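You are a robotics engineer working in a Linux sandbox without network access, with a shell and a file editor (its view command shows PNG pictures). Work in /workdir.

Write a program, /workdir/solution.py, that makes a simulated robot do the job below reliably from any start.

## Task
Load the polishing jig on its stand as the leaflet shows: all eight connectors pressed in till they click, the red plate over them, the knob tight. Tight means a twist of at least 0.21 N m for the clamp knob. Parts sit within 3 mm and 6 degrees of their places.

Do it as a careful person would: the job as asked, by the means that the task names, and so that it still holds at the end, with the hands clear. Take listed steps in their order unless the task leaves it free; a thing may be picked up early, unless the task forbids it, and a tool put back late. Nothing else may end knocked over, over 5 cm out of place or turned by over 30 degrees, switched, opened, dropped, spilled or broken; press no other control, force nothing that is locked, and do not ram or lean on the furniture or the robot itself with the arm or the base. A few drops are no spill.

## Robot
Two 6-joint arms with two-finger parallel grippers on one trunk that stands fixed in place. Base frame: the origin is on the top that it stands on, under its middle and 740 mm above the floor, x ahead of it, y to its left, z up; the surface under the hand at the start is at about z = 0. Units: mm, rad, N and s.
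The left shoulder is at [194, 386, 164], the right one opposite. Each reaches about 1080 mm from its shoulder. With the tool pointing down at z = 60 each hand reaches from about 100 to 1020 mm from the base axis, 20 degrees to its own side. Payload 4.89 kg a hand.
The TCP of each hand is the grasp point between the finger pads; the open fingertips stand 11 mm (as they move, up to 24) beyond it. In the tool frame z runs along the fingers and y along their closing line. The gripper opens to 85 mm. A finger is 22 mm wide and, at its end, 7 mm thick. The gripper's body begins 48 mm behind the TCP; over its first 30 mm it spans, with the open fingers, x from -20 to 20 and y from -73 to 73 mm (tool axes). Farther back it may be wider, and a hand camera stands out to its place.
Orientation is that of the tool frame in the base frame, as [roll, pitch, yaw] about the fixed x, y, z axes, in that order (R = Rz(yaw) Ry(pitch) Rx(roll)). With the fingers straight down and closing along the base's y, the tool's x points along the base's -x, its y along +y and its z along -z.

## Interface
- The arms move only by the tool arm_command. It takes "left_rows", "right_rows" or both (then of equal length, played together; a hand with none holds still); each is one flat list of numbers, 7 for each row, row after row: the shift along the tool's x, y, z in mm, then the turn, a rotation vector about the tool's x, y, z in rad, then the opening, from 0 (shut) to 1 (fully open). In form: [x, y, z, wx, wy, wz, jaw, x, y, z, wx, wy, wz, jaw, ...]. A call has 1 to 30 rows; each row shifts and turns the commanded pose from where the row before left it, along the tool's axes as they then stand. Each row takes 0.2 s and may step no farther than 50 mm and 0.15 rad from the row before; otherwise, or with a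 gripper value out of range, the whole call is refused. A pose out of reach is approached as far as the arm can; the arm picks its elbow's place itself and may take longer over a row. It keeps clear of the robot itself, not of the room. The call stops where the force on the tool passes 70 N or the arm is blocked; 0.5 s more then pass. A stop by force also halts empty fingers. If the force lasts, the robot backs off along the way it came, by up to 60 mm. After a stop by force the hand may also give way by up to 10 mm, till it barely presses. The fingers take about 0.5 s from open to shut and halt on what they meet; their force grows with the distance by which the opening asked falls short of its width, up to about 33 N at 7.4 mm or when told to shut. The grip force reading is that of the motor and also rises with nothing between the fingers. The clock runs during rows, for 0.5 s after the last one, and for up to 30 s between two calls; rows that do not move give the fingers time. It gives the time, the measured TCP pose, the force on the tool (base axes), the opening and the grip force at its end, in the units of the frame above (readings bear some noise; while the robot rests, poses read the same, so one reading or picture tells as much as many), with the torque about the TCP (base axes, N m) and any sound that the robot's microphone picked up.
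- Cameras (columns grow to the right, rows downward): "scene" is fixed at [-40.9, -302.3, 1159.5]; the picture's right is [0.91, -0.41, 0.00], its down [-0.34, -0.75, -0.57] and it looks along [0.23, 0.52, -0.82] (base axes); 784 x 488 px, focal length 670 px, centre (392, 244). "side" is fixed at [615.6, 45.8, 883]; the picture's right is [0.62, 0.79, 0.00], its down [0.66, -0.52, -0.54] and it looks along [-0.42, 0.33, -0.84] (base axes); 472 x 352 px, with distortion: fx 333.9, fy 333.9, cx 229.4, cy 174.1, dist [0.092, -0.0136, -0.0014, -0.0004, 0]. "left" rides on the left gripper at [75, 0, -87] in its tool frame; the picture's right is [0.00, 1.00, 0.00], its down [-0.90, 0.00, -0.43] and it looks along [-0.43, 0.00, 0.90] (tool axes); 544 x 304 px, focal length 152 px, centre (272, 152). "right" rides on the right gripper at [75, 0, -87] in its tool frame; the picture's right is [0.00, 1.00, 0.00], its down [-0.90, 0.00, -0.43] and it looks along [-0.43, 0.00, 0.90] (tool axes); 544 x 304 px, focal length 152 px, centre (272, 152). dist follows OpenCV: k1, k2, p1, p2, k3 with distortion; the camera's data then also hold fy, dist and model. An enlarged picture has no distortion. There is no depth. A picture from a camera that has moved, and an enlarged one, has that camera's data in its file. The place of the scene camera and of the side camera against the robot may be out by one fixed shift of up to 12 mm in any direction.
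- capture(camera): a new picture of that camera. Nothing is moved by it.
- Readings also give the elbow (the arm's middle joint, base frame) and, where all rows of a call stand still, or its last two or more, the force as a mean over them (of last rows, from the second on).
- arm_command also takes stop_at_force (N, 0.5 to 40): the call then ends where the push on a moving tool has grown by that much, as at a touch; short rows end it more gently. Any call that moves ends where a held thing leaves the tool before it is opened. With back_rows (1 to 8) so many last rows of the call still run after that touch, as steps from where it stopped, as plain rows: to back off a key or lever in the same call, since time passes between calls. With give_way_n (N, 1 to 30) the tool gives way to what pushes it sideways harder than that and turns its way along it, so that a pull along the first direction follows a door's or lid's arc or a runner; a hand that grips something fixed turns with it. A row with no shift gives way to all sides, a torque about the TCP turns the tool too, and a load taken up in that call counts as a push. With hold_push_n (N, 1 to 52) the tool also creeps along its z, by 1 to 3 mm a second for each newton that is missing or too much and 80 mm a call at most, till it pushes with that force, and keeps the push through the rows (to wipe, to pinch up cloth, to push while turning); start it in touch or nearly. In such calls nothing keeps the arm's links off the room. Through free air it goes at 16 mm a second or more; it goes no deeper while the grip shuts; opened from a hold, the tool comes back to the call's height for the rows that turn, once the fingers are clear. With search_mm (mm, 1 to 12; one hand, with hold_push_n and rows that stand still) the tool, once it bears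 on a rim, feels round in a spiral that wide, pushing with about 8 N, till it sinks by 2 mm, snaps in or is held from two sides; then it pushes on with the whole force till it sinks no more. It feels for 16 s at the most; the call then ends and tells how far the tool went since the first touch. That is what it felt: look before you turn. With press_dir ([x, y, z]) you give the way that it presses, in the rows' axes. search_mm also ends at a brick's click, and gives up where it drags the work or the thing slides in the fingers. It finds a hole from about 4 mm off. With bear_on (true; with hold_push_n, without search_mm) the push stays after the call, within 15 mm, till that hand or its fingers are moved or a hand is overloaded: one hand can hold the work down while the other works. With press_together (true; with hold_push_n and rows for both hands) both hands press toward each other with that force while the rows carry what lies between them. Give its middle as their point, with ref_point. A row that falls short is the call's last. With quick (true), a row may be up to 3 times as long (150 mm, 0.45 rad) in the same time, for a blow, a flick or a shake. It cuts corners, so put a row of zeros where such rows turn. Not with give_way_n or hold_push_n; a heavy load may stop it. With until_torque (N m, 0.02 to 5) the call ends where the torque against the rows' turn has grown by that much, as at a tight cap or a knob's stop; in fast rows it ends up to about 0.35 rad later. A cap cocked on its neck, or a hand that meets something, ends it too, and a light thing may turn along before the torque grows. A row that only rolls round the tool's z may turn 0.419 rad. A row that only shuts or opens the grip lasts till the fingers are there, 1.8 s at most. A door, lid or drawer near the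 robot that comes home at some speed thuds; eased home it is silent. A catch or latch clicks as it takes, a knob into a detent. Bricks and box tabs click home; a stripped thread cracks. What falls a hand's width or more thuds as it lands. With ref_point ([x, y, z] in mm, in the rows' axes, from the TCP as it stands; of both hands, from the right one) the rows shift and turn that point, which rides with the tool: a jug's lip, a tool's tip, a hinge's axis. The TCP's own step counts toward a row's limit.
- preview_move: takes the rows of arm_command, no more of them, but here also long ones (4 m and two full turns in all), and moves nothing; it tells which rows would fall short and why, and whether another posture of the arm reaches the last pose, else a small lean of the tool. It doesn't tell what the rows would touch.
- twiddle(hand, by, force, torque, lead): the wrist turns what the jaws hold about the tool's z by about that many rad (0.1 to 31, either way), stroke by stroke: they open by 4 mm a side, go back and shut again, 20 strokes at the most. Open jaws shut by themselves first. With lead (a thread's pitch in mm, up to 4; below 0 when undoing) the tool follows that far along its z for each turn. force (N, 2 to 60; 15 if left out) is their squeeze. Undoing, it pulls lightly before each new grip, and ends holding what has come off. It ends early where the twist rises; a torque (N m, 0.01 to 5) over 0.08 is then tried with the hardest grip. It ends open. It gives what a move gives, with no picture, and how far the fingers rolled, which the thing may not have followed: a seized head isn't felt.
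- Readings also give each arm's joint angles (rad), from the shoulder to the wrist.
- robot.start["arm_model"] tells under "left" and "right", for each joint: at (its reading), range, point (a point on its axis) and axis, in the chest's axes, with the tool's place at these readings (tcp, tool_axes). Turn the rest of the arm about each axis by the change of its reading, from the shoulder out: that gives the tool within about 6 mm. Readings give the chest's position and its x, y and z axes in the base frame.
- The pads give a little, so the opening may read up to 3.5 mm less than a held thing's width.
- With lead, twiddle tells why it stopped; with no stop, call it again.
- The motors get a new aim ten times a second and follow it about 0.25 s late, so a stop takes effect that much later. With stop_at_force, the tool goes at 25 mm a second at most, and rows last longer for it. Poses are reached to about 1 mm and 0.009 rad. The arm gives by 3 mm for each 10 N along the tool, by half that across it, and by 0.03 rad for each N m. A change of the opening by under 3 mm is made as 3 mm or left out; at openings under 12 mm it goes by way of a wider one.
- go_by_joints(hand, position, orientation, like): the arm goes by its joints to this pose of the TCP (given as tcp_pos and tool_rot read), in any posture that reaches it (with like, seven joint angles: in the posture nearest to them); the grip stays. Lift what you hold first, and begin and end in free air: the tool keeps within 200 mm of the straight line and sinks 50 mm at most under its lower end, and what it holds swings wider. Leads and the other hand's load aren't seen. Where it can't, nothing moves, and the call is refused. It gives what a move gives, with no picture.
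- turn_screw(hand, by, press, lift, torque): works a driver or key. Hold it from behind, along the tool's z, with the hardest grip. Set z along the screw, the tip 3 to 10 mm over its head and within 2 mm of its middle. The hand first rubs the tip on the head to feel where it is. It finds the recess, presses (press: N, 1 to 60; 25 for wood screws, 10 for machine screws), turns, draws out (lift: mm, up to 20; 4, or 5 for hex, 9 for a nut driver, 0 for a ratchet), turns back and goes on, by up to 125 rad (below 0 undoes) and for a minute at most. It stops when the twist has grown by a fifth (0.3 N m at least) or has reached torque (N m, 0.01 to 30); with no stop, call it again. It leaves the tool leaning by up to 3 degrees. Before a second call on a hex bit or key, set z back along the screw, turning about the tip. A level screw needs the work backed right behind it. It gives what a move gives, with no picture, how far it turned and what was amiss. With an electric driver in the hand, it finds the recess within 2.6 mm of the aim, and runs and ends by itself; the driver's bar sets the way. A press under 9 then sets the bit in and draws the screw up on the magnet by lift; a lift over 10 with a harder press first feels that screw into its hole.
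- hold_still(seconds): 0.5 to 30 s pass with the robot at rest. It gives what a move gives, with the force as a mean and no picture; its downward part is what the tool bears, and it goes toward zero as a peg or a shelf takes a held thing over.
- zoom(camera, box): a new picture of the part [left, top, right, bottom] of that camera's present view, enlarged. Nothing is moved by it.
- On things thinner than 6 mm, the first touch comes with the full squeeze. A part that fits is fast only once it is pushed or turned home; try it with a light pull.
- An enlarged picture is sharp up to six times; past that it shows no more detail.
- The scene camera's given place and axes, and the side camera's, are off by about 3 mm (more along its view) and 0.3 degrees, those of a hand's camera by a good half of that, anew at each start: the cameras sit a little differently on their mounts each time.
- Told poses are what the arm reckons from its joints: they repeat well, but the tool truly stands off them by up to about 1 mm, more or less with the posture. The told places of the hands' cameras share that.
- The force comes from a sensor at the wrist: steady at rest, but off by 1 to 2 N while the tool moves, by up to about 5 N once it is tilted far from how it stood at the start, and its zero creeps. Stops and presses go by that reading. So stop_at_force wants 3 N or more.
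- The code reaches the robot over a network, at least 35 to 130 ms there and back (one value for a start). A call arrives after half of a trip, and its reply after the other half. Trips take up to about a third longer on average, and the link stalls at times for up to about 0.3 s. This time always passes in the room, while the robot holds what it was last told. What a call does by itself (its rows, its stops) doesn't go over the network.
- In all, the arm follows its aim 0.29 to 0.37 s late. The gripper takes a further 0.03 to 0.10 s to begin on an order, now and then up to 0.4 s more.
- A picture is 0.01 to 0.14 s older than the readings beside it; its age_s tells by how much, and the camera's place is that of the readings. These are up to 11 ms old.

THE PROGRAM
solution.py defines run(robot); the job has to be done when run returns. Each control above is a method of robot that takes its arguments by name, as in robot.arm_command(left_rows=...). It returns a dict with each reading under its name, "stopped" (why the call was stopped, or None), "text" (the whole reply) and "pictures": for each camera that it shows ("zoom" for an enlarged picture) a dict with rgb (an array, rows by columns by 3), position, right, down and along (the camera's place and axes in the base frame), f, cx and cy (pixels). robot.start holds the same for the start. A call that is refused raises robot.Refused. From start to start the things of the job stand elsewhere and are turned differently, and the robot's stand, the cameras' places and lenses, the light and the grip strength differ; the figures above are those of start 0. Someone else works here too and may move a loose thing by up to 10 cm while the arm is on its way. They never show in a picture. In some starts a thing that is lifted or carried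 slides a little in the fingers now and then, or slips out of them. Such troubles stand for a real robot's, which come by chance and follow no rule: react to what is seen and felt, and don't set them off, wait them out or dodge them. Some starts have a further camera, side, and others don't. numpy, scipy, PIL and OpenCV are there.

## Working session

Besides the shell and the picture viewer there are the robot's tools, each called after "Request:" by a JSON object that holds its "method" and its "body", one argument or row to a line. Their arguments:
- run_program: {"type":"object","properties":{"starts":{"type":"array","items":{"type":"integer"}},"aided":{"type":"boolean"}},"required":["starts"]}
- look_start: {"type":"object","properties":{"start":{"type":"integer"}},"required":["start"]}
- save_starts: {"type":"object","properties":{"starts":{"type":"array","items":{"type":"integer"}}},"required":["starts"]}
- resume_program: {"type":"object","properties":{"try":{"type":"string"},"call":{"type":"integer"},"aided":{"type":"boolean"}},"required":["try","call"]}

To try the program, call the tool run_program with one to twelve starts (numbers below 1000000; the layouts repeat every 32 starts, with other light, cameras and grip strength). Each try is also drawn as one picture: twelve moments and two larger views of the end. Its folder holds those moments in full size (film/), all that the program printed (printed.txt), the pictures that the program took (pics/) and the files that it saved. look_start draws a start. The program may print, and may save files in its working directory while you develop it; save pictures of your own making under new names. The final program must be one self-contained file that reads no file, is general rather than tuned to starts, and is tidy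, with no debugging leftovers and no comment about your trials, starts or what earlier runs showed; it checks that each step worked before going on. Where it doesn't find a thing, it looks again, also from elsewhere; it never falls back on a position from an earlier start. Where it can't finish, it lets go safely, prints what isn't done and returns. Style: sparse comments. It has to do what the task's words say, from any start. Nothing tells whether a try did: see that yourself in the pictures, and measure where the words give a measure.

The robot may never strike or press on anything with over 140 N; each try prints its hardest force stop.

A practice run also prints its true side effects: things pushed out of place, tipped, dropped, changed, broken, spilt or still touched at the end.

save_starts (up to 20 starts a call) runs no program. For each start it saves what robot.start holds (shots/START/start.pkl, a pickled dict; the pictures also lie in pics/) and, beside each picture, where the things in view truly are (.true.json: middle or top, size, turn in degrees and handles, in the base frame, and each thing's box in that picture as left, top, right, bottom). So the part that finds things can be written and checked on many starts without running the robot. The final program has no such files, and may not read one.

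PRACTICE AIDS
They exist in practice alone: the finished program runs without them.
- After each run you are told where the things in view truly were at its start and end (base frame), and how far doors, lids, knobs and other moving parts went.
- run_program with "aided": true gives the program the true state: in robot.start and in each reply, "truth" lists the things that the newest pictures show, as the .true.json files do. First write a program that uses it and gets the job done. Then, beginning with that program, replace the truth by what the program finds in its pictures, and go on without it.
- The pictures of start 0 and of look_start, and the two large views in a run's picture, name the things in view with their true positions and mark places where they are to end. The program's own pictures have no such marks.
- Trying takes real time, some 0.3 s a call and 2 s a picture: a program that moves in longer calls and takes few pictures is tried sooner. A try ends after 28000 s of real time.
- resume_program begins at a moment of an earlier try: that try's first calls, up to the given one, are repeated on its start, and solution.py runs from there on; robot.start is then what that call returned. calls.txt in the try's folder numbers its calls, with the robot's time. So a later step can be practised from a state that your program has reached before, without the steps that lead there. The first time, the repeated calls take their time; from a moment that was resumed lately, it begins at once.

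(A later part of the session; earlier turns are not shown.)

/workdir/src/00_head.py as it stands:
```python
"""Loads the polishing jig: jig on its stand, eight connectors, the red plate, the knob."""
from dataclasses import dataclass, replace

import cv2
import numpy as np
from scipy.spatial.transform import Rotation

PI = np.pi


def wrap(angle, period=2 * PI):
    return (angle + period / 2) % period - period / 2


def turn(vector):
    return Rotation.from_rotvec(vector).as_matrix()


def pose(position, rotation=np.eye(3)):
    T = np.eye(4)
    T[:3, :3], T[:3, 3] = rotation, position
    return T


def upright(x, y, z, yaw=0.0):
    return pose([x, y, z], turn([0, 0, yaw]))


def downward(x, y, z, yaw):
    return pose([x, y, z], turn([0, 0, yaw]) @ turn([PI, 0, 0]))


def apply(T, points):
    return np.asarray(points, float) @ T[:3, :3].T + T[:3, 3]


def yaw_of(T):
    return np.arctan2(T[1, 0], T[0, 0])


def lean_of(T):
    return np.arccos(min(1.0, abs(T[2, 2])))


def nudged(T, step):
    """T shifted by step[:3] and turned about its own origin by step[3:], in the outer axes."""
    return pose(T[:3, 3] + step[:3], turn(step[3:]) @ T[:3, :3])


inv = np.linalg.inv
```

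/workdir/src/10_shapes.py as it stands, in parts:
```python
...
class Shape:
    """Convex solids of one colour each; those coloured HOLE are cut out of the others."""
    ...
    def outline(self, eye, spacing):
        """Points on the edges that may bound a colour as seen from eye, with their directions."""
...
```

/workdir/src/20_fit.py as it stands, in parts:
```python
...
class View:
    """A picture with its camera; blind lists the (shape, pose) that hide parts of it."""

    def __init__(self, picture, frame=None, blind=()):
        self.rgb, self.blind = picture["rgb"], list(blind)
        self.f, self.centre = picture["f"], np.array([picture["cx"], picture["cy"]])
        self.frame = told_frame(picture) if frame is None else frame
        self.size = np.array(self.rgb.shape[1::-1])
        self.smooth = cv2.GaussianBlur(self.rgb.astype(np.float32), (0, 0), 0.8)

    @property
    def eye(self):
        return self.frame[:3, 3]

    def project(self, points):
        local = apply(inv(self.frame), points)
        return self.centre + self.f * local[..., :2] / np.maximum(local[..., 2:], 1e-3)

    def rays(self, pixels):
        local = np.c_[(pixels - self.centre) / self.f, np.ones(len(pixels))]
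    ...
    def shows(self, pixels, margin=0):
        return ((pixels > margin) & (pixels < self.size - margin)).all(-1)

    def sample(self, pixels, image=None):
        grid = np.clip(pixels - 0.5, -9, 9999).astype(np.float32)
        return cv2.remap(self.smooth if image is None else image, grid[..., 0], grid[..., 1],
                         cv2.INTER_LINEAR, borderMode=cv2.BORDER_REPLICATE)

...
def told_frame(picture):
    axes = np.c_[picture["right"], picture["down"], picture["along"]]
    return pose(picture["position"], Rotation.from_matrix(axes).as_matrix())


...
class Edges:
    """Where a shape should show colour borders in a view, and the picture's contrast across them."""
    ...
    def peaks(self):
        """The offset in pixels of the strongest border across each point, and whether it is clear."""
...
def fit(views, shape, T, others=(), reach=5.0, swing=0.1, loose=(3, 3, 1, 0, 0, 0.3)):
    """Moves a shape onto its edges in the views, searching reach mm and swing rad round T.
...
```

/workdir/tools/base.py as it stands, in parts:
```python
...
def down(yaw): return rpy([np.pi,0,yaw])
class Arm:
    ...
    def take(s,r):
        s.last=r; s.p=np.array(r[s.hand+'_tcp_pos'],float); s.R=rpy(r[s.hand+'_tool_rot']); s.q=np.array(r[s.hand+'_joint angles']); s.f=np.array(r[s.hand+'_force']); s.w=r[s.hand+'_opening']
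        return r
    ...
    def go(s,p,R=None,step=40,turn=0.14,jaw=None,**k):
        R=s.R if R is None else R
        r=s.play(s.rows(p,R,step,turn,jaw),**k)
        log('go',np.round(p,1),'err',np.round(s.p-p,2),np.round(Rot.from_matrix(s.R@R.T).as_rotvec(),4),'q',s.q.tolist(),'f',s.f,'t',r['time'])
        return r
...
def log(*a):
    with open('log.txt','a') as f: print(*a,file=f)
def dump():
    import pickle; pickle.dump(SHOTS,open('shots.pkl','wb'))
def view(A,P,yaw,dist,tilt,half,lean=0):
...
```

```bash
cd /workdir; cat > src/15_parts.py <<'E'


# ---------------------------------------------------------------- the parts

PORTS = [(40 * np.cos(k * PI / 4), 40 * np.sin(k * PI / 4)) for k in range(8)]
SOCKETS = [(x, y) for y in (24, -24) for x in (-45, -15, 15, 45)]
STAND_FLOOR = 25.0
PORT_FLOOR, PORT_TOP, STUD_TOP = 8.0, 18.0, 69.0
SOCKET_FLOOR, SOCKET_TOP = 16.0, 25.0
BODY, CONNECTOR_LENGTH = 25.0, 55.0
HUB_TOP, KNOB_TOP = 22.0, 20.0


def connector_solids(at=(0, 0), z=0.0):
    return [box(9, 7.3, z, z + BODY, BLUE, at),
            rod(7.9, z + BODY, z + CONNECTOR_LENGTH, BLUE, at, top=3.4)]


# The jig's polished sides mirror the mat, so only its top face makes an outline.
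JIG = Shape(box(120, 104, 7.5, PORT_FLOOR, METAL), rod(18, PORT_FLOOR, 32.5, METAL),
            rod(8, 32.5, STUD_TOP, METAL),
            *[box(15.4, 14.4, PORT_FLOOR, PORT_TOP, DARK, p) for p in PORTS],
            *[box(9.4, 8.4, PORT_FLOOR, PORT_TOP, HOLE, p) for p in PORTS])
STAND = Shape(box(175.3, 126.6, 0, 6, DARK), box(131.4, 115.6, 6, 30.3, DARK),
              box(121.2, 105.2, STAND_FLOOR, 30.3, HOLE))
PLATE = Shape(rod(102, 0, 4.2, RED), rod(28, 4.2, HUB_TOP, RED),
              *[rod(9.8, 0, 4.2, HOLE, p) for p in PORTS])
KNOB = Shape(rod(30, 5.3, KNOB_TOP, DARK), rod(20, 0, 5.3, DARK))
CONNECTOR = Shape(*connector_solids())
HOLDER = Shape(box(131.6, 87.8, 0, 15.5, WHITE),
               *[box(16, 14.6, 15.5, SOCKET_TOP, WHITE, p) for p in SOCKETS],
               *[s for p in SOCKETS for s in connector_solids(p, SOCKET_FLOOR)])
E
cat > src/30_find.py <<'E'


# ---------------------------------------------------------------- spotting parts from afar

def ramp(x, low, high):
    return np.clip((x - low) / (high - low), 0, 1)


def colour_maps(rgb):
    """How much each pixel looks like each material, with the mat as the reference for the light."""
    image = cv2.GaussianBlur(rgb.astype(np.float32), (0, 0), 0.6) + 4
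    r, g, b = cv2.split(image)
    green = (g > 1.15 * r) & (g < 2.2 * r) & (g > 0.95 * b) & (g > 70)
    usual = np.median(image[green], 0) if green.mean() > 0.01 else COLOURS[MAT]
    small = cv2.resize(np.dstack([image, np.ones_like(g)]) * green[..., None], None,
                       fx=1 / 8, fy=1 / 8, interpolation=cv2.INTER_AREA)
    small = cv2.GaussianBlur(small, (0, 0), 7)
    local = (small[..., :3] + 0.02 * usual) / (small[..., 3:] + 0.02)
    image = image / cv2.resize(local, g.shape[::-1]) * COLOURS[MAT]
    r, g, b = np.moveaxis(np.log(image), 2, 0)
    light = image.mean(2) / COLOURS[MAT].mean()
    red = ramp(r - g, 0.25, 0.6)
    blue = ramp(b - g, 0.15, 0.4) * ramp(b - r, 0.4, 0.7)
    mat = ramp(g - r, 0.1, 0.22) * ramp(g - b, -0.03, 0.06) * ramp(light, 0.4, 0.55)
    grey = np.clip(1 - red - blue - mat, 0, 1)
    maps = dict(mat=mat, red=red, blue=blue, grey=grey, dark=grey * ramp(-light, -1.0, -0.7),
                pale=grey * ramp(light, 0.7, 1.0), shade=np.log(light))
    return {name: m.astype(np.float32) for name, m in maps.items()}


def circle(radius, n=16, phase=0.0):
    angles = np.arange(n) * 2 * PI / n + phase
    return radius * np.c_[np.cos(angles), np.sin(angles)]


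def patch(sx, sy, n=7):
    x, y = np.meshgrid(np.linspace(-sx / 2, sx / 2, n), np.linspace(-sy / 2, sy / 2, n))
    return np.c_[x.ravel(), y.ravel()]


def border(sx, sy, n=9):
    points = patch(sx, sy, n)
    return points[(np.abs(points) > [sx / 2 - 0.01, sy / 2 - 0.01]).any(1)]


@dataclass
class Part:
    """clues: (map, height, points that should have it, points that shouldn't, worst, best)."""
    name: str
    shape: Shape
    radius: float
    period: float
    yaws: int
    clues: list


NOWHERE = np.zeros((0, 2))
AROUND_PORTS = np.vstack([p + border(11, 10, 3) for p in np.array(PORTS)])
PARTS = {part.name: part for part in [
    Part("stand", STAND, 108, PI, 24, [
        ("dark", 15, patch(160, 110), NOWHERE, 0.4, 0.95),
        ("dark", 12, border(164, 114), border(192, 144), 0.2, 0.9),
        ("mat", 10, border(204, 156), NOWHERE, 0.0, 0.7)]),
    Part("jig", JIG, 80, PI, 24, [
        ("grey", 8, patch(108, 92), NOWHERE, 0.5, 0.9),
        ("mat", 8, border(132, 116), border(110, 94), 0.1, 0.9),
        ("shade", 14, np.vstack([circle(42, 8, PI / 8), circle(22, 8)]), AROUND_PORTS, 0.03, 0.4)]),
    Part("holder", HOLDER, 80, PI, 24, [
        ("pale", 15, np.vstack([patch(120, 8), border(122, 78)]), NOWHERE, 0.2, 0.7),
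        ("blue", 36, np.array(SOCKETS), NOWHERE, 0.05, 0.6),
        ("mat", 10, border(150, 106), border(122, 78), 0.1, 0.8)]),
    Part("plate", PLATE, 52, PI / 4, 1, [
        ("red", 4, np.vstack([circle(15), circle(30), circle(46)]), circle(58), 0.4, 0.9),
        ("mat", 2, circle(64), NOWHERE, 0.0, 0.7)]),
    Part("knob", KNOB, 16, 2 * PI, 1, [
        ("dark", 14, np.vstack([circle(5, 6), circle(11)]), NOWHERE, 0.5, 0.95),
        ("shade", 12, circle(23), circle(9), 0.2, 0.8),
        ("mat", 12, circle(26), NOWHERE, 0.1, 0.8)])]}
CELL = 2.5


def plan_grid(low, high, cell):
    xs, ys = (np.arange(a, b, cell) for a, b in zip(low, high))
    return np.stack(np.meshgrid(xs, ys), -1)


def flatten(view, image, grid, z):
    """An image of the view, laid on the level plane at height z; also where the view covers it."""
    pixels = view.project(np.dstack([grid, np.full(grid.shape[:2], z)]))
    return view.sample(pixels, image), view.shows(pixels)


def stencil(plus, minus, yaw):
    half = int(np.linalg.norm(np.vstack([plus, minus]), axis=1).max() / CELL) + 1
    kernel = np.zeros((2 * half + 1,) * 2, np.float32)
    for points, sign in ((plus, 1), (minus, -1)):
        i, j = (np.rint(points @ turn([0, 0, yaw])[:2, :2].T / CELL).astype(int) + half).T
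        np.add.at(kernel, (j, i), sign / max(1, len(points)))
    return kernel


def spot(view, part, low, high, most=3):
    """The likeliest places (score, pose) of a part on the bench between two corners."""
    grid = plan_grid(np.array(low) - part.radius, np.array(high) + part.radius, CELL)
    layers = []
    for name, z, *rest in part.clues:
        layer, covered = flatten(view, view.maps[name], grid, z)
        layers.append((layer * covered, *rest))
    yaws = np.arange(part.yaws) * part.period / part.yaws
    scores = np.ones((len(yaws), *grid.shape[:2]), np.float32)
    for score, yaw in zip(scores, yaws):
        for layer, plus, minus, worst, best in layers:
            value = cv2.filter2D(layer, -1, stencil(plus, minus, yaw), borderType=cv2.BORDER_CONSTANT)
            score *= ramp(value, worst, best) + 0.1 * ramp(value, best, 2 * best - worst)
    top = scores.max(0) * ((grid >= low) & (grid <= high)).all(2)
    found = []
    while len(found) < most and top.max() > 0.03:
        j, i = np.unravel_index(top.argmax(), top.shape)
        found.append((float(top[j, i]), upright(*grid[j, i], 0, yaws[scores[:, j, i].argmax()])))
        top[np.linalg.norm(grid - grid[j, i], axis=2) < max(40, part.radius)] = 0
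    return found
E
python3 - <<'E'
s=open('/workdir/src/20_fit.py').read()
s=s.replace("""    @property
    def eye(self):""","""    @cached_property
    def maps(self):
        return colour_maps(self.rgb)

    @property
    def eye(self):""")
open('/workdir/src/20_fit.py','w').write(s)
s=open('/workdir/src/00_head.py').read()
s=s.replace("from dataclasses import dataclass, replace\n","from dataclasses import dataclass\nfrom functools import cached_property\n")
open('/workdir/src/00_head.py','w').write(s)
E
cat > tools/lib.py <<'E'
import sys,pickle,glob,json,time,os; sys.path.insert(0,'/workdir/tools')
for _f in sorted(glob.glob('/workdir/src/*.py')): exec(compile(open(_f).read(),_f,'exec'))
from geo import tile
np.set_printoptions(suppress=True,linewidth=200,precision=2)
NAMES={'eight-port jig':'jig','hold-down plate':'plate','clamp knob':'knob','connector holder':'holder'}
def truth(s):
    T={};con=set();leaf=set()
    for f in glob.glob(f'/workdir/shots/{s}/pics/*.true.json'):
        for t in json.load(open(f))['things']:
            if t['name'] in NAMES: T[NAMES[t['name']]]=(*t['centre'][:2],t['yaw'])
            if t['name']=='unpolished connector': con.add((*t['centre'][:2],t['yaw']))
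    if 'holder' not in T and len(con)==8: T['holder']=tuple(np.mean(list(con),0))
    return T
def draw(v,shape,T,others=(),sc=1,im=None):
    e=Edges(v,shape,T,others,.8); im=cv2.resize(v.rgb,None,fx=sc,fy=sc) if im is None else im
    if not len(e.points): return im
    o,c=e.peaks()
    for p,k,oo in zip(e.pixels,c,o): cv2.circle(im,tuple(np.round((p*sc-.5)*8).astype(int)),6,(255,255,0) if k and abs(oo)<1.2 else (255,0,255),-1,cv2.LINE_AA,3)
    return im
E
cat > tools/t_spot.py <<'E'
exec(open('/workdir/tools/lib.py').read())
ST={}
for s in range(32):
    d=pickle.load(open(f'shots/{s}/start.pkl','rb')); T=truth(s); t=time.time()
    vs={c:View(p) for c,p in d['pictures'].items()}
    o=[]
    for n,part in PARTS.items():
        res={c:spot(v,part,(-100,-1000),(800,1000)) for c,v in vs.items()}
        if n=='stand':
            b=max([(sc,c,X) for c in res for sc,X in res[c]],key=lambda a:a[0]); r=fit([vs[b[1]]],STAND,b[2],reach=8,loose=(9,9,0,0,0,.3))
            T[n]=(*r.T[:2,3],np.degrees(yaw_of(r.T))); ST[s]=T[n]
            o.append(f"stand {r.T[0,3]:.0f},{r.T[1,3]:.0f},{T[n][2]:.0f} rL {np.hypot(r.T[0,3]-60,r.T[1,3]-420):.0f} rR {np.hypot(r.T[0,3]-60,r.T[1,3]+420):.0f}")
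        good=[max([sc for sc,X in res[c] if np.hypot(*(X[:2,3]-T[n][:2]))<25]+[0]) for c in res]
        bad=max([sc for c in res for sc,X in res[c] if np.hypot(*(X[:2,3]-T[n][:2]))>=25]+[0])
        o.append(f"{n[0]} "+''.join(str(min(9,int(np.ceil(g*10)))) for g in good)+f"/{bad:.1f}")
    print(s,' | '.join(o),round(time.time()-t,1))
pickle.dump(ST,open('out/stands.pkl','wb'))
E
python3 tools/t_spot.py
```

```text
0 stand 293,327,90 rL 250 rR 783 | s 9089/0.2 | j 0099/0.2 | h 9009/0.0 | p 9999/0.2 | k 9999/0.6 18.2
1 stand 287,-71,90 rL 542 rR 416 | s 8020/0.3 | j 7000/0.2 | h 9058/0.0 | p 9999/0.2 | k 9499/1.0 14.9
2 stand 247,482,90 rL 197 rR 921 | s 9699/0.5 | j 9056/0.2 | h 9999/0.1 | p 9999/0.1 | k 9999/1.0 15.0
3 stand 250,469,90 rL 196 rR 909 | s 9090/0.3 | j 9092/0.4 | h 9909/0.1 | p 9090/0.3 | k 9090/0.9 14.3
4 stand 213,-197,135 rL 635 rR 270 | s 9000/0.4 | j 9002/0.2 | h 9503/0.0 | p 9009/0.2 | k 9090/0.5 15.4
5 stand 246,466,90 rL 191 rR 905 | s 9092/0.3 | j 9070/0.3 | h 9999/0.1 | p 9090/0.2 | k 9999/1.0 14.7
6 stand 254,567,90 rL 243 rR 1006 | s 9050/0.4 | j 9080/0.4 | h 9929/0.1 | p 9093/0.2 | k 9060/0.9 14.5
7 stand 297,419,90 rL 237 rR 872 | s 5499/0.2 | j 0099/0.3 | h 9019/0.0 | p 9999/0.1 | k 9099/1.0 15.5
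8 stand 299,416,90 rL 239 rR 870 | s 8393/0.4 | j 9090/0.2 | h 9309/0.0 | p 9999/0.3 | k 9990/1.0 14.6
9 stand 245,456,90 rL 188 rR 896 | s 9003/0.4 | j 9070/0.2 | h 9005/0.0 | p 9090/0.2 | k 9999/0.8 14.4
10 stand 251,473,90 rL 198 rR 913 | s 0085/0.1 | j 4067/0.4 | h 9009/0.0 | p 0090/0.4 | k 0790/0.9 12.7
11 stand 253,570,90 rL 244 rR 1008 | s 9063/0.5 | j 9070/0.3 | h 9019/0.0 | p 9090/0.3 | k 9909/0.8 13.2
12 stand 298,422,90 rL 238 rR 875 | s 9794/0.3 | j 9090/0.3 | h 9515/0.0 | p 9990/0.3 | k 9999/1.0 15.7
13 stand 288,418,90 rL 228 rR 869 | s 9066/0.3 | j 9004/0.3 | h 9699/0.1 | p 9099/0.4 | k 9999/1.1 16.5
14 stand 212,-197,135 rL 635 rR 270 | s 9031/0.3 | j 9000/0.2 | h 9999/0.0 | p 9009/0.2 | k 0948/0.9 14.7
15 stand 246,486,90 rL 198 rR 925 | s 9007/0.8 | j 9308/0.3 | h 9926/0.0 | p 9979/0.2 | k 9909/1.0 14.5
16 stand 293,377,90 rL 237 rR 830 | s 7009/0.3 | j 0008/0.2 | h 9009/0.0 | p 9199/0.2 | k 9909/0.9 14.6
17 stand 180,-198,135 rL 630 rR 252 | s 9300/0.4 | j 6000/0.3 | h 9999/0.1 | p 8000/0.2 | k 9999/0.8 14.4
18 stand 302,-71,90 rL 547 rR 425 | s 9400/0.3 | j 9003/0.2 | h 9909/0.0 | p 9999/0.2 | k 9000/1.0 15.0
19 stand 295,422,90 rL 235 rR 874 | s 9577/0.4 | j 5009/0.2 | h 9049/0.1 | p 9999/0.3 | k 9999/1.1 16.1
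20 stand 313,408,90 rL 253 rR 866 | s 9077/0.3 | j 8074/0.2 | h 8009/0.0 | p 9099/0.1 | k 0090/1.1 14.5
21 stand 303,315,90 rL 264 rR 774 | s 9979/0.3 | j 4604/0.2 | h 9609/0.0 | p 9999/0.3 | k 9999/1.1 17.0
22 stand 248,467,90 rL 194 rR 907 | s 9090/0.4 | j 9000/0.3 | h 9679/0.1 | p 9090/0.2 | k 9999/1.1 16.8
23 stand 245,461,90 rL 190 rR 900 | s 9069/0.4 | j 6003/0.2 | h 9994/0.1 | p 9099/0.2 | k 9999/1.0 16.5
24 stand 258,574,90 rL 251 rR 1013 | s 9455/0.2 | j 9008/0.2 | h 9990/0.0 | p 9099/0.2 | k 9999/1.0 14.3
25 stand 302,413,90 rL 243 rR 868 | s 9060/0.5 | j 9082/0.2 | h 9781/0.0 | p 9990/0.3 | k 9099/0.9 14.2
26 stand 251,472,90 rL 198 rR 913 | s 7483/0.2 | j 9094/0.2 | h 9999/0.0 | p 9993/0.3 | k 9070/1.0 15.0
27 stand 252,568,90 rL 242 rR 1006 | s 9194/0.5 | j 9097/0.2 | h 9999/0.1 | p 9099/0.1 | k 9999/1.0 16.4
28 stand 256,559,90 rL 240 rR 999 | s 9090/0.5 | j 9093/0.5 | h 9000/0.5 | p 9099/0.2 | k 9999/0.9 16.4
29 stand 303,422,90 rL 243 rR 876 | s 9093/0.2 | j 9996/0.2 | h 9109/0.1 | p 9090/0.3 | k 9490/0.9 14.7
30 stand 298,423,90 rL 238 rR 876 | s 0978/0.3 | j 0999/0.4 | h 9909/0.0 | p 9999/0.4 | k 9999/1.0 14.2
31 stand 252,466,89 rL 197 rR 907 | s 8084/0.3 | j 9060/0.3 | h 9509/0.0 | p 9590/0.2 | k 9999/1.0 16.0
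```

```bash
cd /workdir; cat > exp1.py <<'E'
import re
def run(robot):
    A=Arm(robot,'left'); pi=np.pi
    def P(az,along,z,q7,s=-1,lean=0):
        R=Rot.from_rotvec(lean*np.array([-np.sin(az),np.cos(az),0])).as_matrix()@down(pi+az-s*q7)
        return np.array([60+along*np.cos(az)-s*134*np.sin(az),-s*420+along*np.sin(az)+s*134*np.cos(az),z]),R
    def chain(A,poses):
        rows=[];p0,R0=A.p,A.R
        for p,R in poses:
            rows+=A.rows(p,R,1e4,10,p0=p0,R0=R0); p0,R0=p,R
        return robot.preview_move(**{A.hand+'_rows':[float(v) for x in rows for v in x]})['text']
    def scan(tag,off,lean=0,azs=(0.2,0.6,1.0,1.4),zs=(70,110,150)):
      for az in azs:
        for z in zs:
          o=[]
          for q7 in (-2.9,-2.2,-1.5,-.8,0,.8,1.5,2.2,2.9):
            t=chain(A,[P(az,330,z,q7/2+off),P(az,330,z,q7+off,lean=lean),P(az,10,z,q7+off,lean=lean)])
            m=re.search(r'row 3: ([^;]*); short by ([\d.]+)',t)
            o.append(f"{10+float(m[2]):.0f}{'' if 'meet the robot' in m[1] else '('+m[1][:30]+')'}" if m else t[26:70])
          log(tag,az,z,*o)
    A.go(*P(1,330,150,0),jaw=.2)
    for al in (135,120,100,80): log(al,chain(A,[P(1,330,70,1.5),P(1,al,70,1.5)])[26:])
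    scan('normal',0)
    scan('lean.35',0,.35,(0.6,1.0,1.4),(70,150))
    p,R=P(1,330,150,pi)
    try:
        r=A.take(robot.go_by_joints(hand='left',position=list(p),orientation=list(Rot.from_matrix(R).as_euler('xyz')),like=[-1,.3,0,1.9,-.9,-1.57,0])); log('flipped',A.q,A.p,r['time'],r['stopped'])
        scan('flip',pi)
    except robot.Refused as e: log('refused',e)
E
cat tools/base.py exp1.py > solution.py
```

```text
(no output)
```

Request:
{"method": "run_program", "body": {
  "starts": [3]
}}

```text
start 3: the program ran to its end; ended at 21 s after 276 calls; force stops 0; side effects: none; picture: runs/008_start3/film.png
truly, at the start (base frame, mm): eight-port jig middle [228.0, 702.0, 34.0], turned 64.0 degrees; hold-down plate middle [374.0, 670.0, 11.0], turned -83.0 degrees; clamp knob middle [299.0, 577.0, 10.0], turned 7.0 degrees; unpolished connector middle [317.0, 285.0, 44.0], turned -122.0 degrees; unpolished connector middle [301.0, 260.0, 44.0], turned -122.0 degrees; unpolished connector middle [285.0, 234.0, 44.0], turned -122.0 degrees; unpolished connector middle [269.0, 209.0, 44.0], turned -122.0 degrees; unpolished connector middle [357.0, 259.0, 44.0], turned -122.0 degrees; unpolished connector middle [341.0, 234.0, 44.0], turned -122.0 degrees; unpolished connector middle [325.0, 209.0, 44.0], turned -122.0 degrees; unpolished connector middle [309.0, 183.0, 44.0], turned -122.0 degrees; clamp bar middle [370.0, -75.0, 10.0], turned -89.0 degrees; plug saddle middle [290.0, -75.0, 18.0], turned -92.0 degrees; connector holder middle [313.0, 234.0, 13.0], turned -122.0 degrees; plug saddle middle [205.0, -75.0, 18.0], turned -88.0 degrees; leaflet middle [569.0, -320.0, 133.0], turned -90.0 degrees
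truly, at the end (base frame, mm): eight-port jig middle [228.0, 702.0, 34.0], turned 64.0 degrees; hold-down plate middle [374.0, 670.0, 11.0], turned -83.0 degrees; clamp knob middle [299.0, 577.0, 10.0], turned 7.0 degrees; unpolished connector middle [317.0, 285.0, 44.0], turned -122.0 degrees; unpolished connector middle [301.0, 260.0, 44.0], turned -122.0 degrees; unpolished connector middle [285.0, 234.0, 44.0], turned -122.0 degrees; unpolished connector middle [269.0, 209.0, 44.0], turned -122.0 degrees; unpolished connector middle [357.0, 259.0, 44.0], turned -122.0 degrees; unpolished connector middle [341.0, 234.0, 44.0], turned -122.0 degrees; unpolished connector middle [325.0, 209.0, 44.0], turned -122.0 degrees; unpolished connector middle [309.0, 183.0, 44.0], turned -122.0 degrees; leaflet middle [566.0, 494.0, 133.0], turned -92.0 degrees; clamp bar middle [370.0, -75.0, 10.0], turned -89.0 degrees; plug saddle middle [290.0, -75.0, 18.0], turned -92.0 degrees; connector holder middle [313.0, 234.0, 13.0], turned -122.0 degrees; plug saddle middle [205.0, -75.0, 18.0], turned -88.0 degrees
```

```bash
cd /workdir; cat $(ls -d runs/* | tail -1)/log.txt | cut -c1-330
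```

```text
go [351.1 625.3 150. ] err [-0.26 -0.48  0.  ] [-0.002   0.0006 -0.0004] q [-1.0, -0.281, 0.0, 2.33, 2.046, 1.571, 0.002] f [-0.2 -0.3  0. ] t 2.4
135 : row 2 (row 2: the arm would meet the robot's body; short by 17.0 mm and 0.0 rad; no clear posture reaches the last pose from here; it does with the tool turned by [-0.209, 0.157, 0.0] rad about the base axes)
120 : row 2 (row 2: the arm would meet the robot's body; short by 32.0 mm and 0.0 rad; no clear posture reaches the last pose from here; it does with the tool turned by [-0.035, 0.262, 0.0] rad about the base axes)
100 : row 2 (row 2: the arm would meet the robot's body; short by 52.0 mm and 0.0 rad; no clear posture reaches the last pose from here; it does with the tool turned by [0.157, 0.209, 0.0] rad about the base axes)
80 : row 2 (row 2: the arm would meet the robot's body; short by 73.0 mm and 0.0 rad; no clear posture reaches the last pose from here; it does with the tool turned by [-0.07, 0.524, 0.0] rad about the base axes)
normal 0.2 70 150 150 151 150 184 150 153 150 150
normal 0.2 110 140 143 153 137 170 134 154 144 140
normal 0.2 150 107 130 137 127 136 126 137 131 109
normal 0.6 70 150 150 151 150 184 150 153 150 150
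normal 0.6 110 140 143 153 137 170 134 154 144 140
normal 0.6 150 107 130 137 127 136 124 137 131 109
normal 1.0 70 150 150 151 150 184 150 153 150 150
normal 1.0 110 143 143 153 143 170 143 154 144 143
normal 1.0 150 147 147 147 147 147 147 147 147 147
normal 1.4 70 150 150 151 150 184 150 153 150 150
normal 1.4 110 140 143 153 137 170 134 154 144 140
normal 1.4 150 113 130 137 126 136 124 137 130 113
lean.35 0.6 70 113 116 127 110 139 109 127 117 113
lean.35 0.6 150 106 113 116 113 103 111 116 114 107
lean.35 1.0 70 113 116 127 110 139 109 127 117 113
lean.35 1.0 150 106 113 114 113 103 111 116 114 107
lean.35 1.4 70 111 116 126 110 139 109 127 117 113
lean.35 1.4 150 106 113 114 113 103 111 116 114 107
flipped [-1.     0.204  0.     1.868 -1.07  -1.573 -0.002] [350.8 625.7 150.1] 15.8 None
flip 0.2 70 179 136 147 129 137 129 147 137 179
flip 0.2 110 171 136 147 129 130 129 147 137 169
flip 0.2 150 153 123 133 120 113 119 133 124 150
flip 0.6 70 179 137 147 130 137 129 147 137 179
flip 0.6 110 171 137 147 130 131 129 147 137 170
flip 0.6 150 153 124 133 120 113 120 134 124 150
flip 1.0 70 180 137 147 130 139 130 149 137 179
flip 1.0 110 171 137 149 130 131 130 149 139 170
flip 1.0 150 154 124 134 120 113 120 134 124 151
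flip 1.4 70 180 137 149 131 139 131 149 139 180
flip 1.4 110 173 139 149 131 133 130 149 139 170
flip 1.4 150 154 126 134 121 114 121 136 126 151
```

```bash
cd /workdir; cat > src/40_hand.py <<'E'


# ---------------------------------------------------------------- one arm and its hand

CAMERA_TILT = np.arcsin(0.4303)
CAMERA_MOUNT = pose([75, 0, -87.4], turn([0, -CAMERA_TILT, 0]) @ turn([0, 0, PI / 2]))
WRIST_OFFSET, WRIST_LINK, TOOL_LENGTH = 134.0, 100.0, 242.0
UPPER_ARM, FOREARM = 425.0, 392.0
FULL_OPENING = 85.0


def fingertips(opening):
    """How far the fingertips stand beyond the TCP."""
    return np.sqrt(57.15 ** 2 - (opening / 2 - 4.9) ** 2) - 32.6


def step_between(A, B):
    return np.r_[B[:3, 3] - A[:3, 3], Rotation.from_matrix(B[:3, :3] @ A[:3, :3].T).as_rotvec()]


def raised(T, height):
    return nudged(T, np.array([0, 0, height, 0, 0, 0.0]))


class Hand:
    def __init__(self, robot, name):
        self.robot, self.name = robot, name
        model = robot.start["arm_model"][name]
        self.shoulder = np.array(model["point"][0]) + robot.start["chest position"]
        self.side = np.sign(model["axis"][0][2])
        self.mount = CAMERA_MOUNT
        self.camera_errors = []
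        self.read(robot.start)
        self.aim, self.jaw = self.tcp, FULL_OPENING
        self.lens = robot.start["pictures"][name]

    def read(self, reply):
        rotation = Rotation.from_euler("xyz", reply[self.name + "_tool_rot"]).as_matrix()
        self.tcp = pose(reply[self.name + "_tcp_pos"], rotation)
        self.force = np.array(reply.get(self.name + "_mean force", reply[self.name + "_force"]))
        self.torque = np.array(reply[self.name + "_ft_torque"])
        self.opening = reply[self.name + "_opening"]
        self.reply = reply
        return reply

    def rows(self, path, step, swing):
        rows, last = [], self.aim
        for T in path:
            change, first = step_between(last, T), last
            n = int(max(np.linalg.norm(change[:3]) / step, np.linalg.norm(change[3:]) / swing)) + 1
            for i in range(1, n + 1):
                pose_i = nudged(first, change * i / n)
                local = inv(last) @ pose_i
                rows.append([*local[:3, 3], *Rotation.from_matrix(local[:3, :3]).as_rotvec(),
                             min(1.0, self.jaw / FULL_OPENING)])
                last = pose_i
        return rows

    def play(self, rows, **options):
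        flat = [float(v) for row in rows for v in row]
        return self.read(self.robot.arm_command(**{self.name + "_rows": flat}, **options))

    def move(self, *path, step=40.0, swing=0.14, **options):
        """Goes through the poses; False if the arm was stopped or fell short."""
        rows = self.rows(path, step, swing)
        for i in range(0, len(rows), 30):
            if self.play(rows[i:i + 30], **options)["stopped"]:
                self.aim = self.tcp
                return False
        miss = step_between(path[-1], self.tcp)
        arrived = np.linalg.norm(miss[:3]) < 3 and np.linalg.norm(miss[3:]) < 0.03
        self.aim = path[-1] if arrived else self.tcp
        return arrived

    def grip(self, opening):
        self.jaw = opening
        self.play(self.rows([self.aim], 1, 1))

    def rest(self, seconds=0.5):
        self.read(self.robot.hold_still(seconds=seconds))

    def can_follow(self, path):
        rows = self.rows(path, 1e4, 1.5)
        flat = [float(v) for row in rows for v in row]
        return "short" not in self.robot.preview_move(**{self.name + "_rows": flat})["text"]

    def look(self, points=None):
        """A picture from the hand, enlarged to the given points if any."""
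        if points is None:
            picture = self.robot.capture(camera=self.name)["pictures"][self.name]
        else:
            whole = View(self.lens, self.tcp @ self.mount)
            pixels = np.clip(whole.project(points), 0, whole.size)
            half = whole.size / 2 * np.clip((np.ptp(pixels, axis=0) + 6).__truediv__(whole.size).max(), 1 / 6, 1)
            middle = np.clip((pixels.min(0) + pixels.max(0)) / 2, half, whole.size - half)
            crop = [int(round(v)) for v in (*(middle - half), *(middle + half))]
            picture = self.robot.zoom(camera=self.name, box=crop)["pictures"]["zoom"]
        # The camera's told pose is steadier than the tool's, but off it by a fixed amount.
        told = told_frame(picture)
        self.camera_errors.append(step_between(told, self.tcp @ CAMERA_MOUNT))
        self.tcp = nudged(told, np.median(self.camera_errors, 0)) @ inv(CAMERA_MOUNT)
        return View(picture, self.tcp @ self.mount)
E
cat > tools/dbg.py <<'E'


import pickle as _pk, time as _time
np.set_printoptions(suppress=True, linewidth=200, precision=2)
SHOTS = []
def log(*a):
    with open('log.txt', 'a') as f: print(*[round(float(x), 3) if isinstance(x, (float, np.floating)) else x for x in a], file=f)
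_look = Hand.look
def _look2(self, *a, **k):
    v = _look(self, *a, **k)
    d = dict(rgb=v.rgb, f=v.f, cx=v.centre[0], cy=v.centre[1], frame=v.frame, tcp=self.tcp, w=self.opening, hand=self.name, t=self.reply['time'], mount=self.mount)
    with open('shots.pkl', 'ab') as f: _pk.dump(d, f)
    SHOTS.append(1); v.n = len(SHOTS) - 1
    return v
Hand.look = _look2
_play = Hand.play
def _play2(self, rows, **o):
    r = _play(self, rows, **o)
    extra = {k: v for k, v in r.items() if not k.startswith(('left_', 'right_', 'chest', 'left joints', 'right joints')) and k not in ('text', 'time', 'pictures', 'truth') and v}
    log('  ', r['time'], self.name[0], len(rows), o or '', 'p', self.tcp[:3, 3], 'f', self.force, 'w', self.opening, extra or '')
    return r
Hand.play = _play2
E
cat >> tools/lib.py <<'E'
def shots(run):
    out=[]
    with open(glob.glob(f'/workdir/runs/{run}*')[0]+'/shots.pkl','rb') as f:
        while True:
            try: out.append(pickle.load(f))
            except EOFError: return out
def sview(c): return View(c,c['frame'])
E
cat > exp1.py <<'E'
def run(robot):
    L,R=Hand(robot,'left'),Hand(robot,'right')
    for h in (L,R): h.move(pose([*h.tcp[:2,3],330],h.tcp[:3,:3]))
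    L.move(downward(380,100,330,PI))
    R.move(downward(380,-250,330,PI))
    A=pose([360,-120,200],turn([PI/2,0,0])@downward(0,0,0,PI)[:3,:3])
    R.move(A); 
    L.move(downward(360,-80,330,-PI/2)); L.rest()
    for rot in (0,PI/2):
        R.move(A@pose([0,0,0],turn([0,0,rot]))); 
        for w in (8,30,85):
            R.grip(w); R.rest(); L.look(apply(R.tcp,[[70,70,30],[-70,-70,-100],[70,-70,-100],[-70,70,30]]))
            with open('other.pkl','ab') as f: _pk.dump((R.tcp,R.opening),f)
    L.move(downward(380,250,330,PI))
    R.move(A); R.move(downward(380,-250,330,PI))
    log(robot.capture(camera='right').keys())
    for h,P,yaws in((R,[287,-71],(PI,PI*1.5,PI*.9)),):
      for yaw in (PI*1.8,PI*1.35,PI*.9):
        for z,d in((330,-75),(200,0),(120,-75),(110,0)):
            T=downward(*P,z,yaw)@pose([d,0,0]); h.move(T); h.rest(); h.look(apply(upright(*P,0,PI/2),STAND.corners))
        h.move(raised(T,220))
    for yaw in(PI,PI*1.5):
        R.move(downward(330,130,100,yaw) if yaw>PI else downward(330,130,330,yaw)); R.rest(); R.look(apply(R.tcp,[[11,52,14],[11,-52,-25]]))
E
cat src/*.py tools/dbg.py exp1.py > solution.py; sed -i 's/L.move(downward(380,250,330,PI))/L.move(downward(380,520,330,PI))/' solution.py
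```

```text
(no output)
```

Request:
{"method": "run_program", "body": {
  "starts": [1]
}}

```text
start 1: the program ran to its end; ended at 95 s after 76 calls; force stops 0; side effects: none; picture: runs/009_start1/film.png
truly, at the start (base frame, mm): eight-port jig middle [194.0, 74.0, 34.0], turned -111.0 degrees; hold-down plate middle [443.0, -192.0, 11.0], turned 173.0 degrees; clamp knob middle [293.0, -190.0, 10.0], turned -109.0 degrees; unpolished connector middle [256.0, -250.0, 44.0], turned -98.0 degrees; unpolished connector middle [252.0, -279.0, 44.0], turned -98.0 degrees; unpolished connector middle [248.0, -309.0, 44.0], turned -98.0 degrees; unpolished connector middle [244.0, -339.0, 44.0], turned -98.0 degrees; unpolished connector middle [304.0, -256.0, 44.0], turned -98.0 degrees; unpolished connector middle [300.0, -286.0, 44.0], turned -98.0 degrees; unpolished connector middle [296.0, -316.0, 44.0], turned -98.0 degrees; unpolished connector middle [291.0, -346.0, 44.0], turned -98.0 degrees; leaflet middle [624.0, -79.0, 133.0], turned -89.0 degrees; clamp bar middle [420.0, -625.0, 10.0], turned -89.0 degrees; plug saddle middle [340.0, -625.0, 18.0], turned -92.0 degrees; plug saddle middle [255.0, -625.0, 18.0], turned -88.0 degrees; leaflet middle [618.0, -870.0, 133.0], turned -90.0 degrees
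truly, at the end (base frame, mm): eight-port jig middle [194.0, 74.0, 34.0], turned -111.0 degrees; hold-down plate middle [443.0, -192.0, 11.0], turned 173.0 degrees; clamp knob middle [293.0, -190.0, 10.0], turned -109.0 degrees; unpolished connector middle [256.0, -250.0, 44.0], turned -98.0 degrees; unpolished connector middle [252.0, -279.0, 44.0], turned -98.0 degrees; unpolished connector middle [248.0, -309.0, 44.0], turned -98.0 degrees; unpolished connector middle [244.0, -339.0, 44.0], turned -98.0 degrees; unpolished connector middle [304.0, -256.0, 44.0], turned -98.0 degrees; unpolished connector middle [300.0, -286.0, 44.0], turned -98.0 degrees; unpolished connector middle [296.0, -316.0, 44.0], turned -98.0 degrees; unpolished connector middle [291.0, -346.0, 44.0], turned -98.0 degrees; leaflet middle [624.0, -79.0, 133.0], turned -89.0 degrees; connector holder middle [274.0, -298.0, 13.0], turned -98.0 degrees
```

```bash
cd /workdir; cat $(ls -d runs/* | tail -1)/log.txt | cut -c1-150 | head -24
```

```text
   1.0 l 1  p [473.  -38.6 329.4] f [-0.1 -0.5  0.1] w 85.1 
   1.9 r 1  p [ 499.2 -558.8  330.2] f [-0.9 -0.3  0.3] w 85.1 
   3.7 l 5  p [380.1 100.1 329.5] f [0.6 0.  0.1] w 85.1 
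   6.3 r 9  p [ 379.2 -250.2  329.5] f [-0.5 -1.1  0.3] w 85.1 
   9.6 r 12  p [ 359.6 -119.9  199.6] f [2.  3.9 1.9] w 85.1 
   12.7 l 12  p [360.6 -80.4 330.3] f [ 0.2  0.5 -0.2] w 85.1 
   14.8 r 1  p [ 359.7 -120.1  199.7] f [2.31 3.99 1.88] w 85.1 
   16.4 r 1  p [ 359.7 -120.1  199.6] f [2.3  4.03 1.88] w 7.2 
   18.7 r 1  p [ 359.7 -120.1  199.6] f [2.33 3.96 1.91] w 30.1 
   21.3 r 1  p [ 359.7 -120.2  199.6] f [2.3  3.99 1.93] w 85.1 
   25.7 r 12  p [ 359.8 -120.3  199.8] f [2.  4.2 2.6] w 85.1 
   27.1 r 1  p [ 359.8 -120.3  199.7] f [1.83 4.21 2.55] w 7.6 
   29.4 r 1  p [ 359.8 -120.3  199.7] f [1.82 4.19 2.55] w 30.4 
   32.0 r 1  p [ 359.8 -120.3  199.6] f [1.81 4.17 2.53] w 85.1 
   37.2 l 16  p [379.9 519.6 329.5] f [-0.4  0.4  0.5] w 85.1 
   40.4 r 12  p [ 359.6 -120.2  199.5] f [2.2 4.1 2.3] w 85.1 
   43.5 r 12  p [ 379.9 -249.9  330.1] f [-1.3 -0.3  0.3] w 85.1 
dict_keys(['stopped', 'text', 'taken', 'pictures'])
   48.0 r 18  p [226.  -27.3 329.8] f [-1.  -0.7  0.5] w 85.1 
   50.8 r 4  p [286.6 -71.3 199.8] f [-0.8  0.7  0.8] w 85.1 
   53.4 r 3  p [226.  -27.5 119.3] f [0.  0.  0.9] w 85.1 
   55.8 r 2  p [286.5 -71.4 109.7] f [-1.  -0.2  0.7] w 85.1 
   58.9 r 6  p [286.1 -71.5 329.8] f [-0.9  0.   0.7] w 85.1 
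   62.0 r 11  p [320.8  -5.  330.3] f [-0.7 -0.5 -0.1] w 85.1 
```

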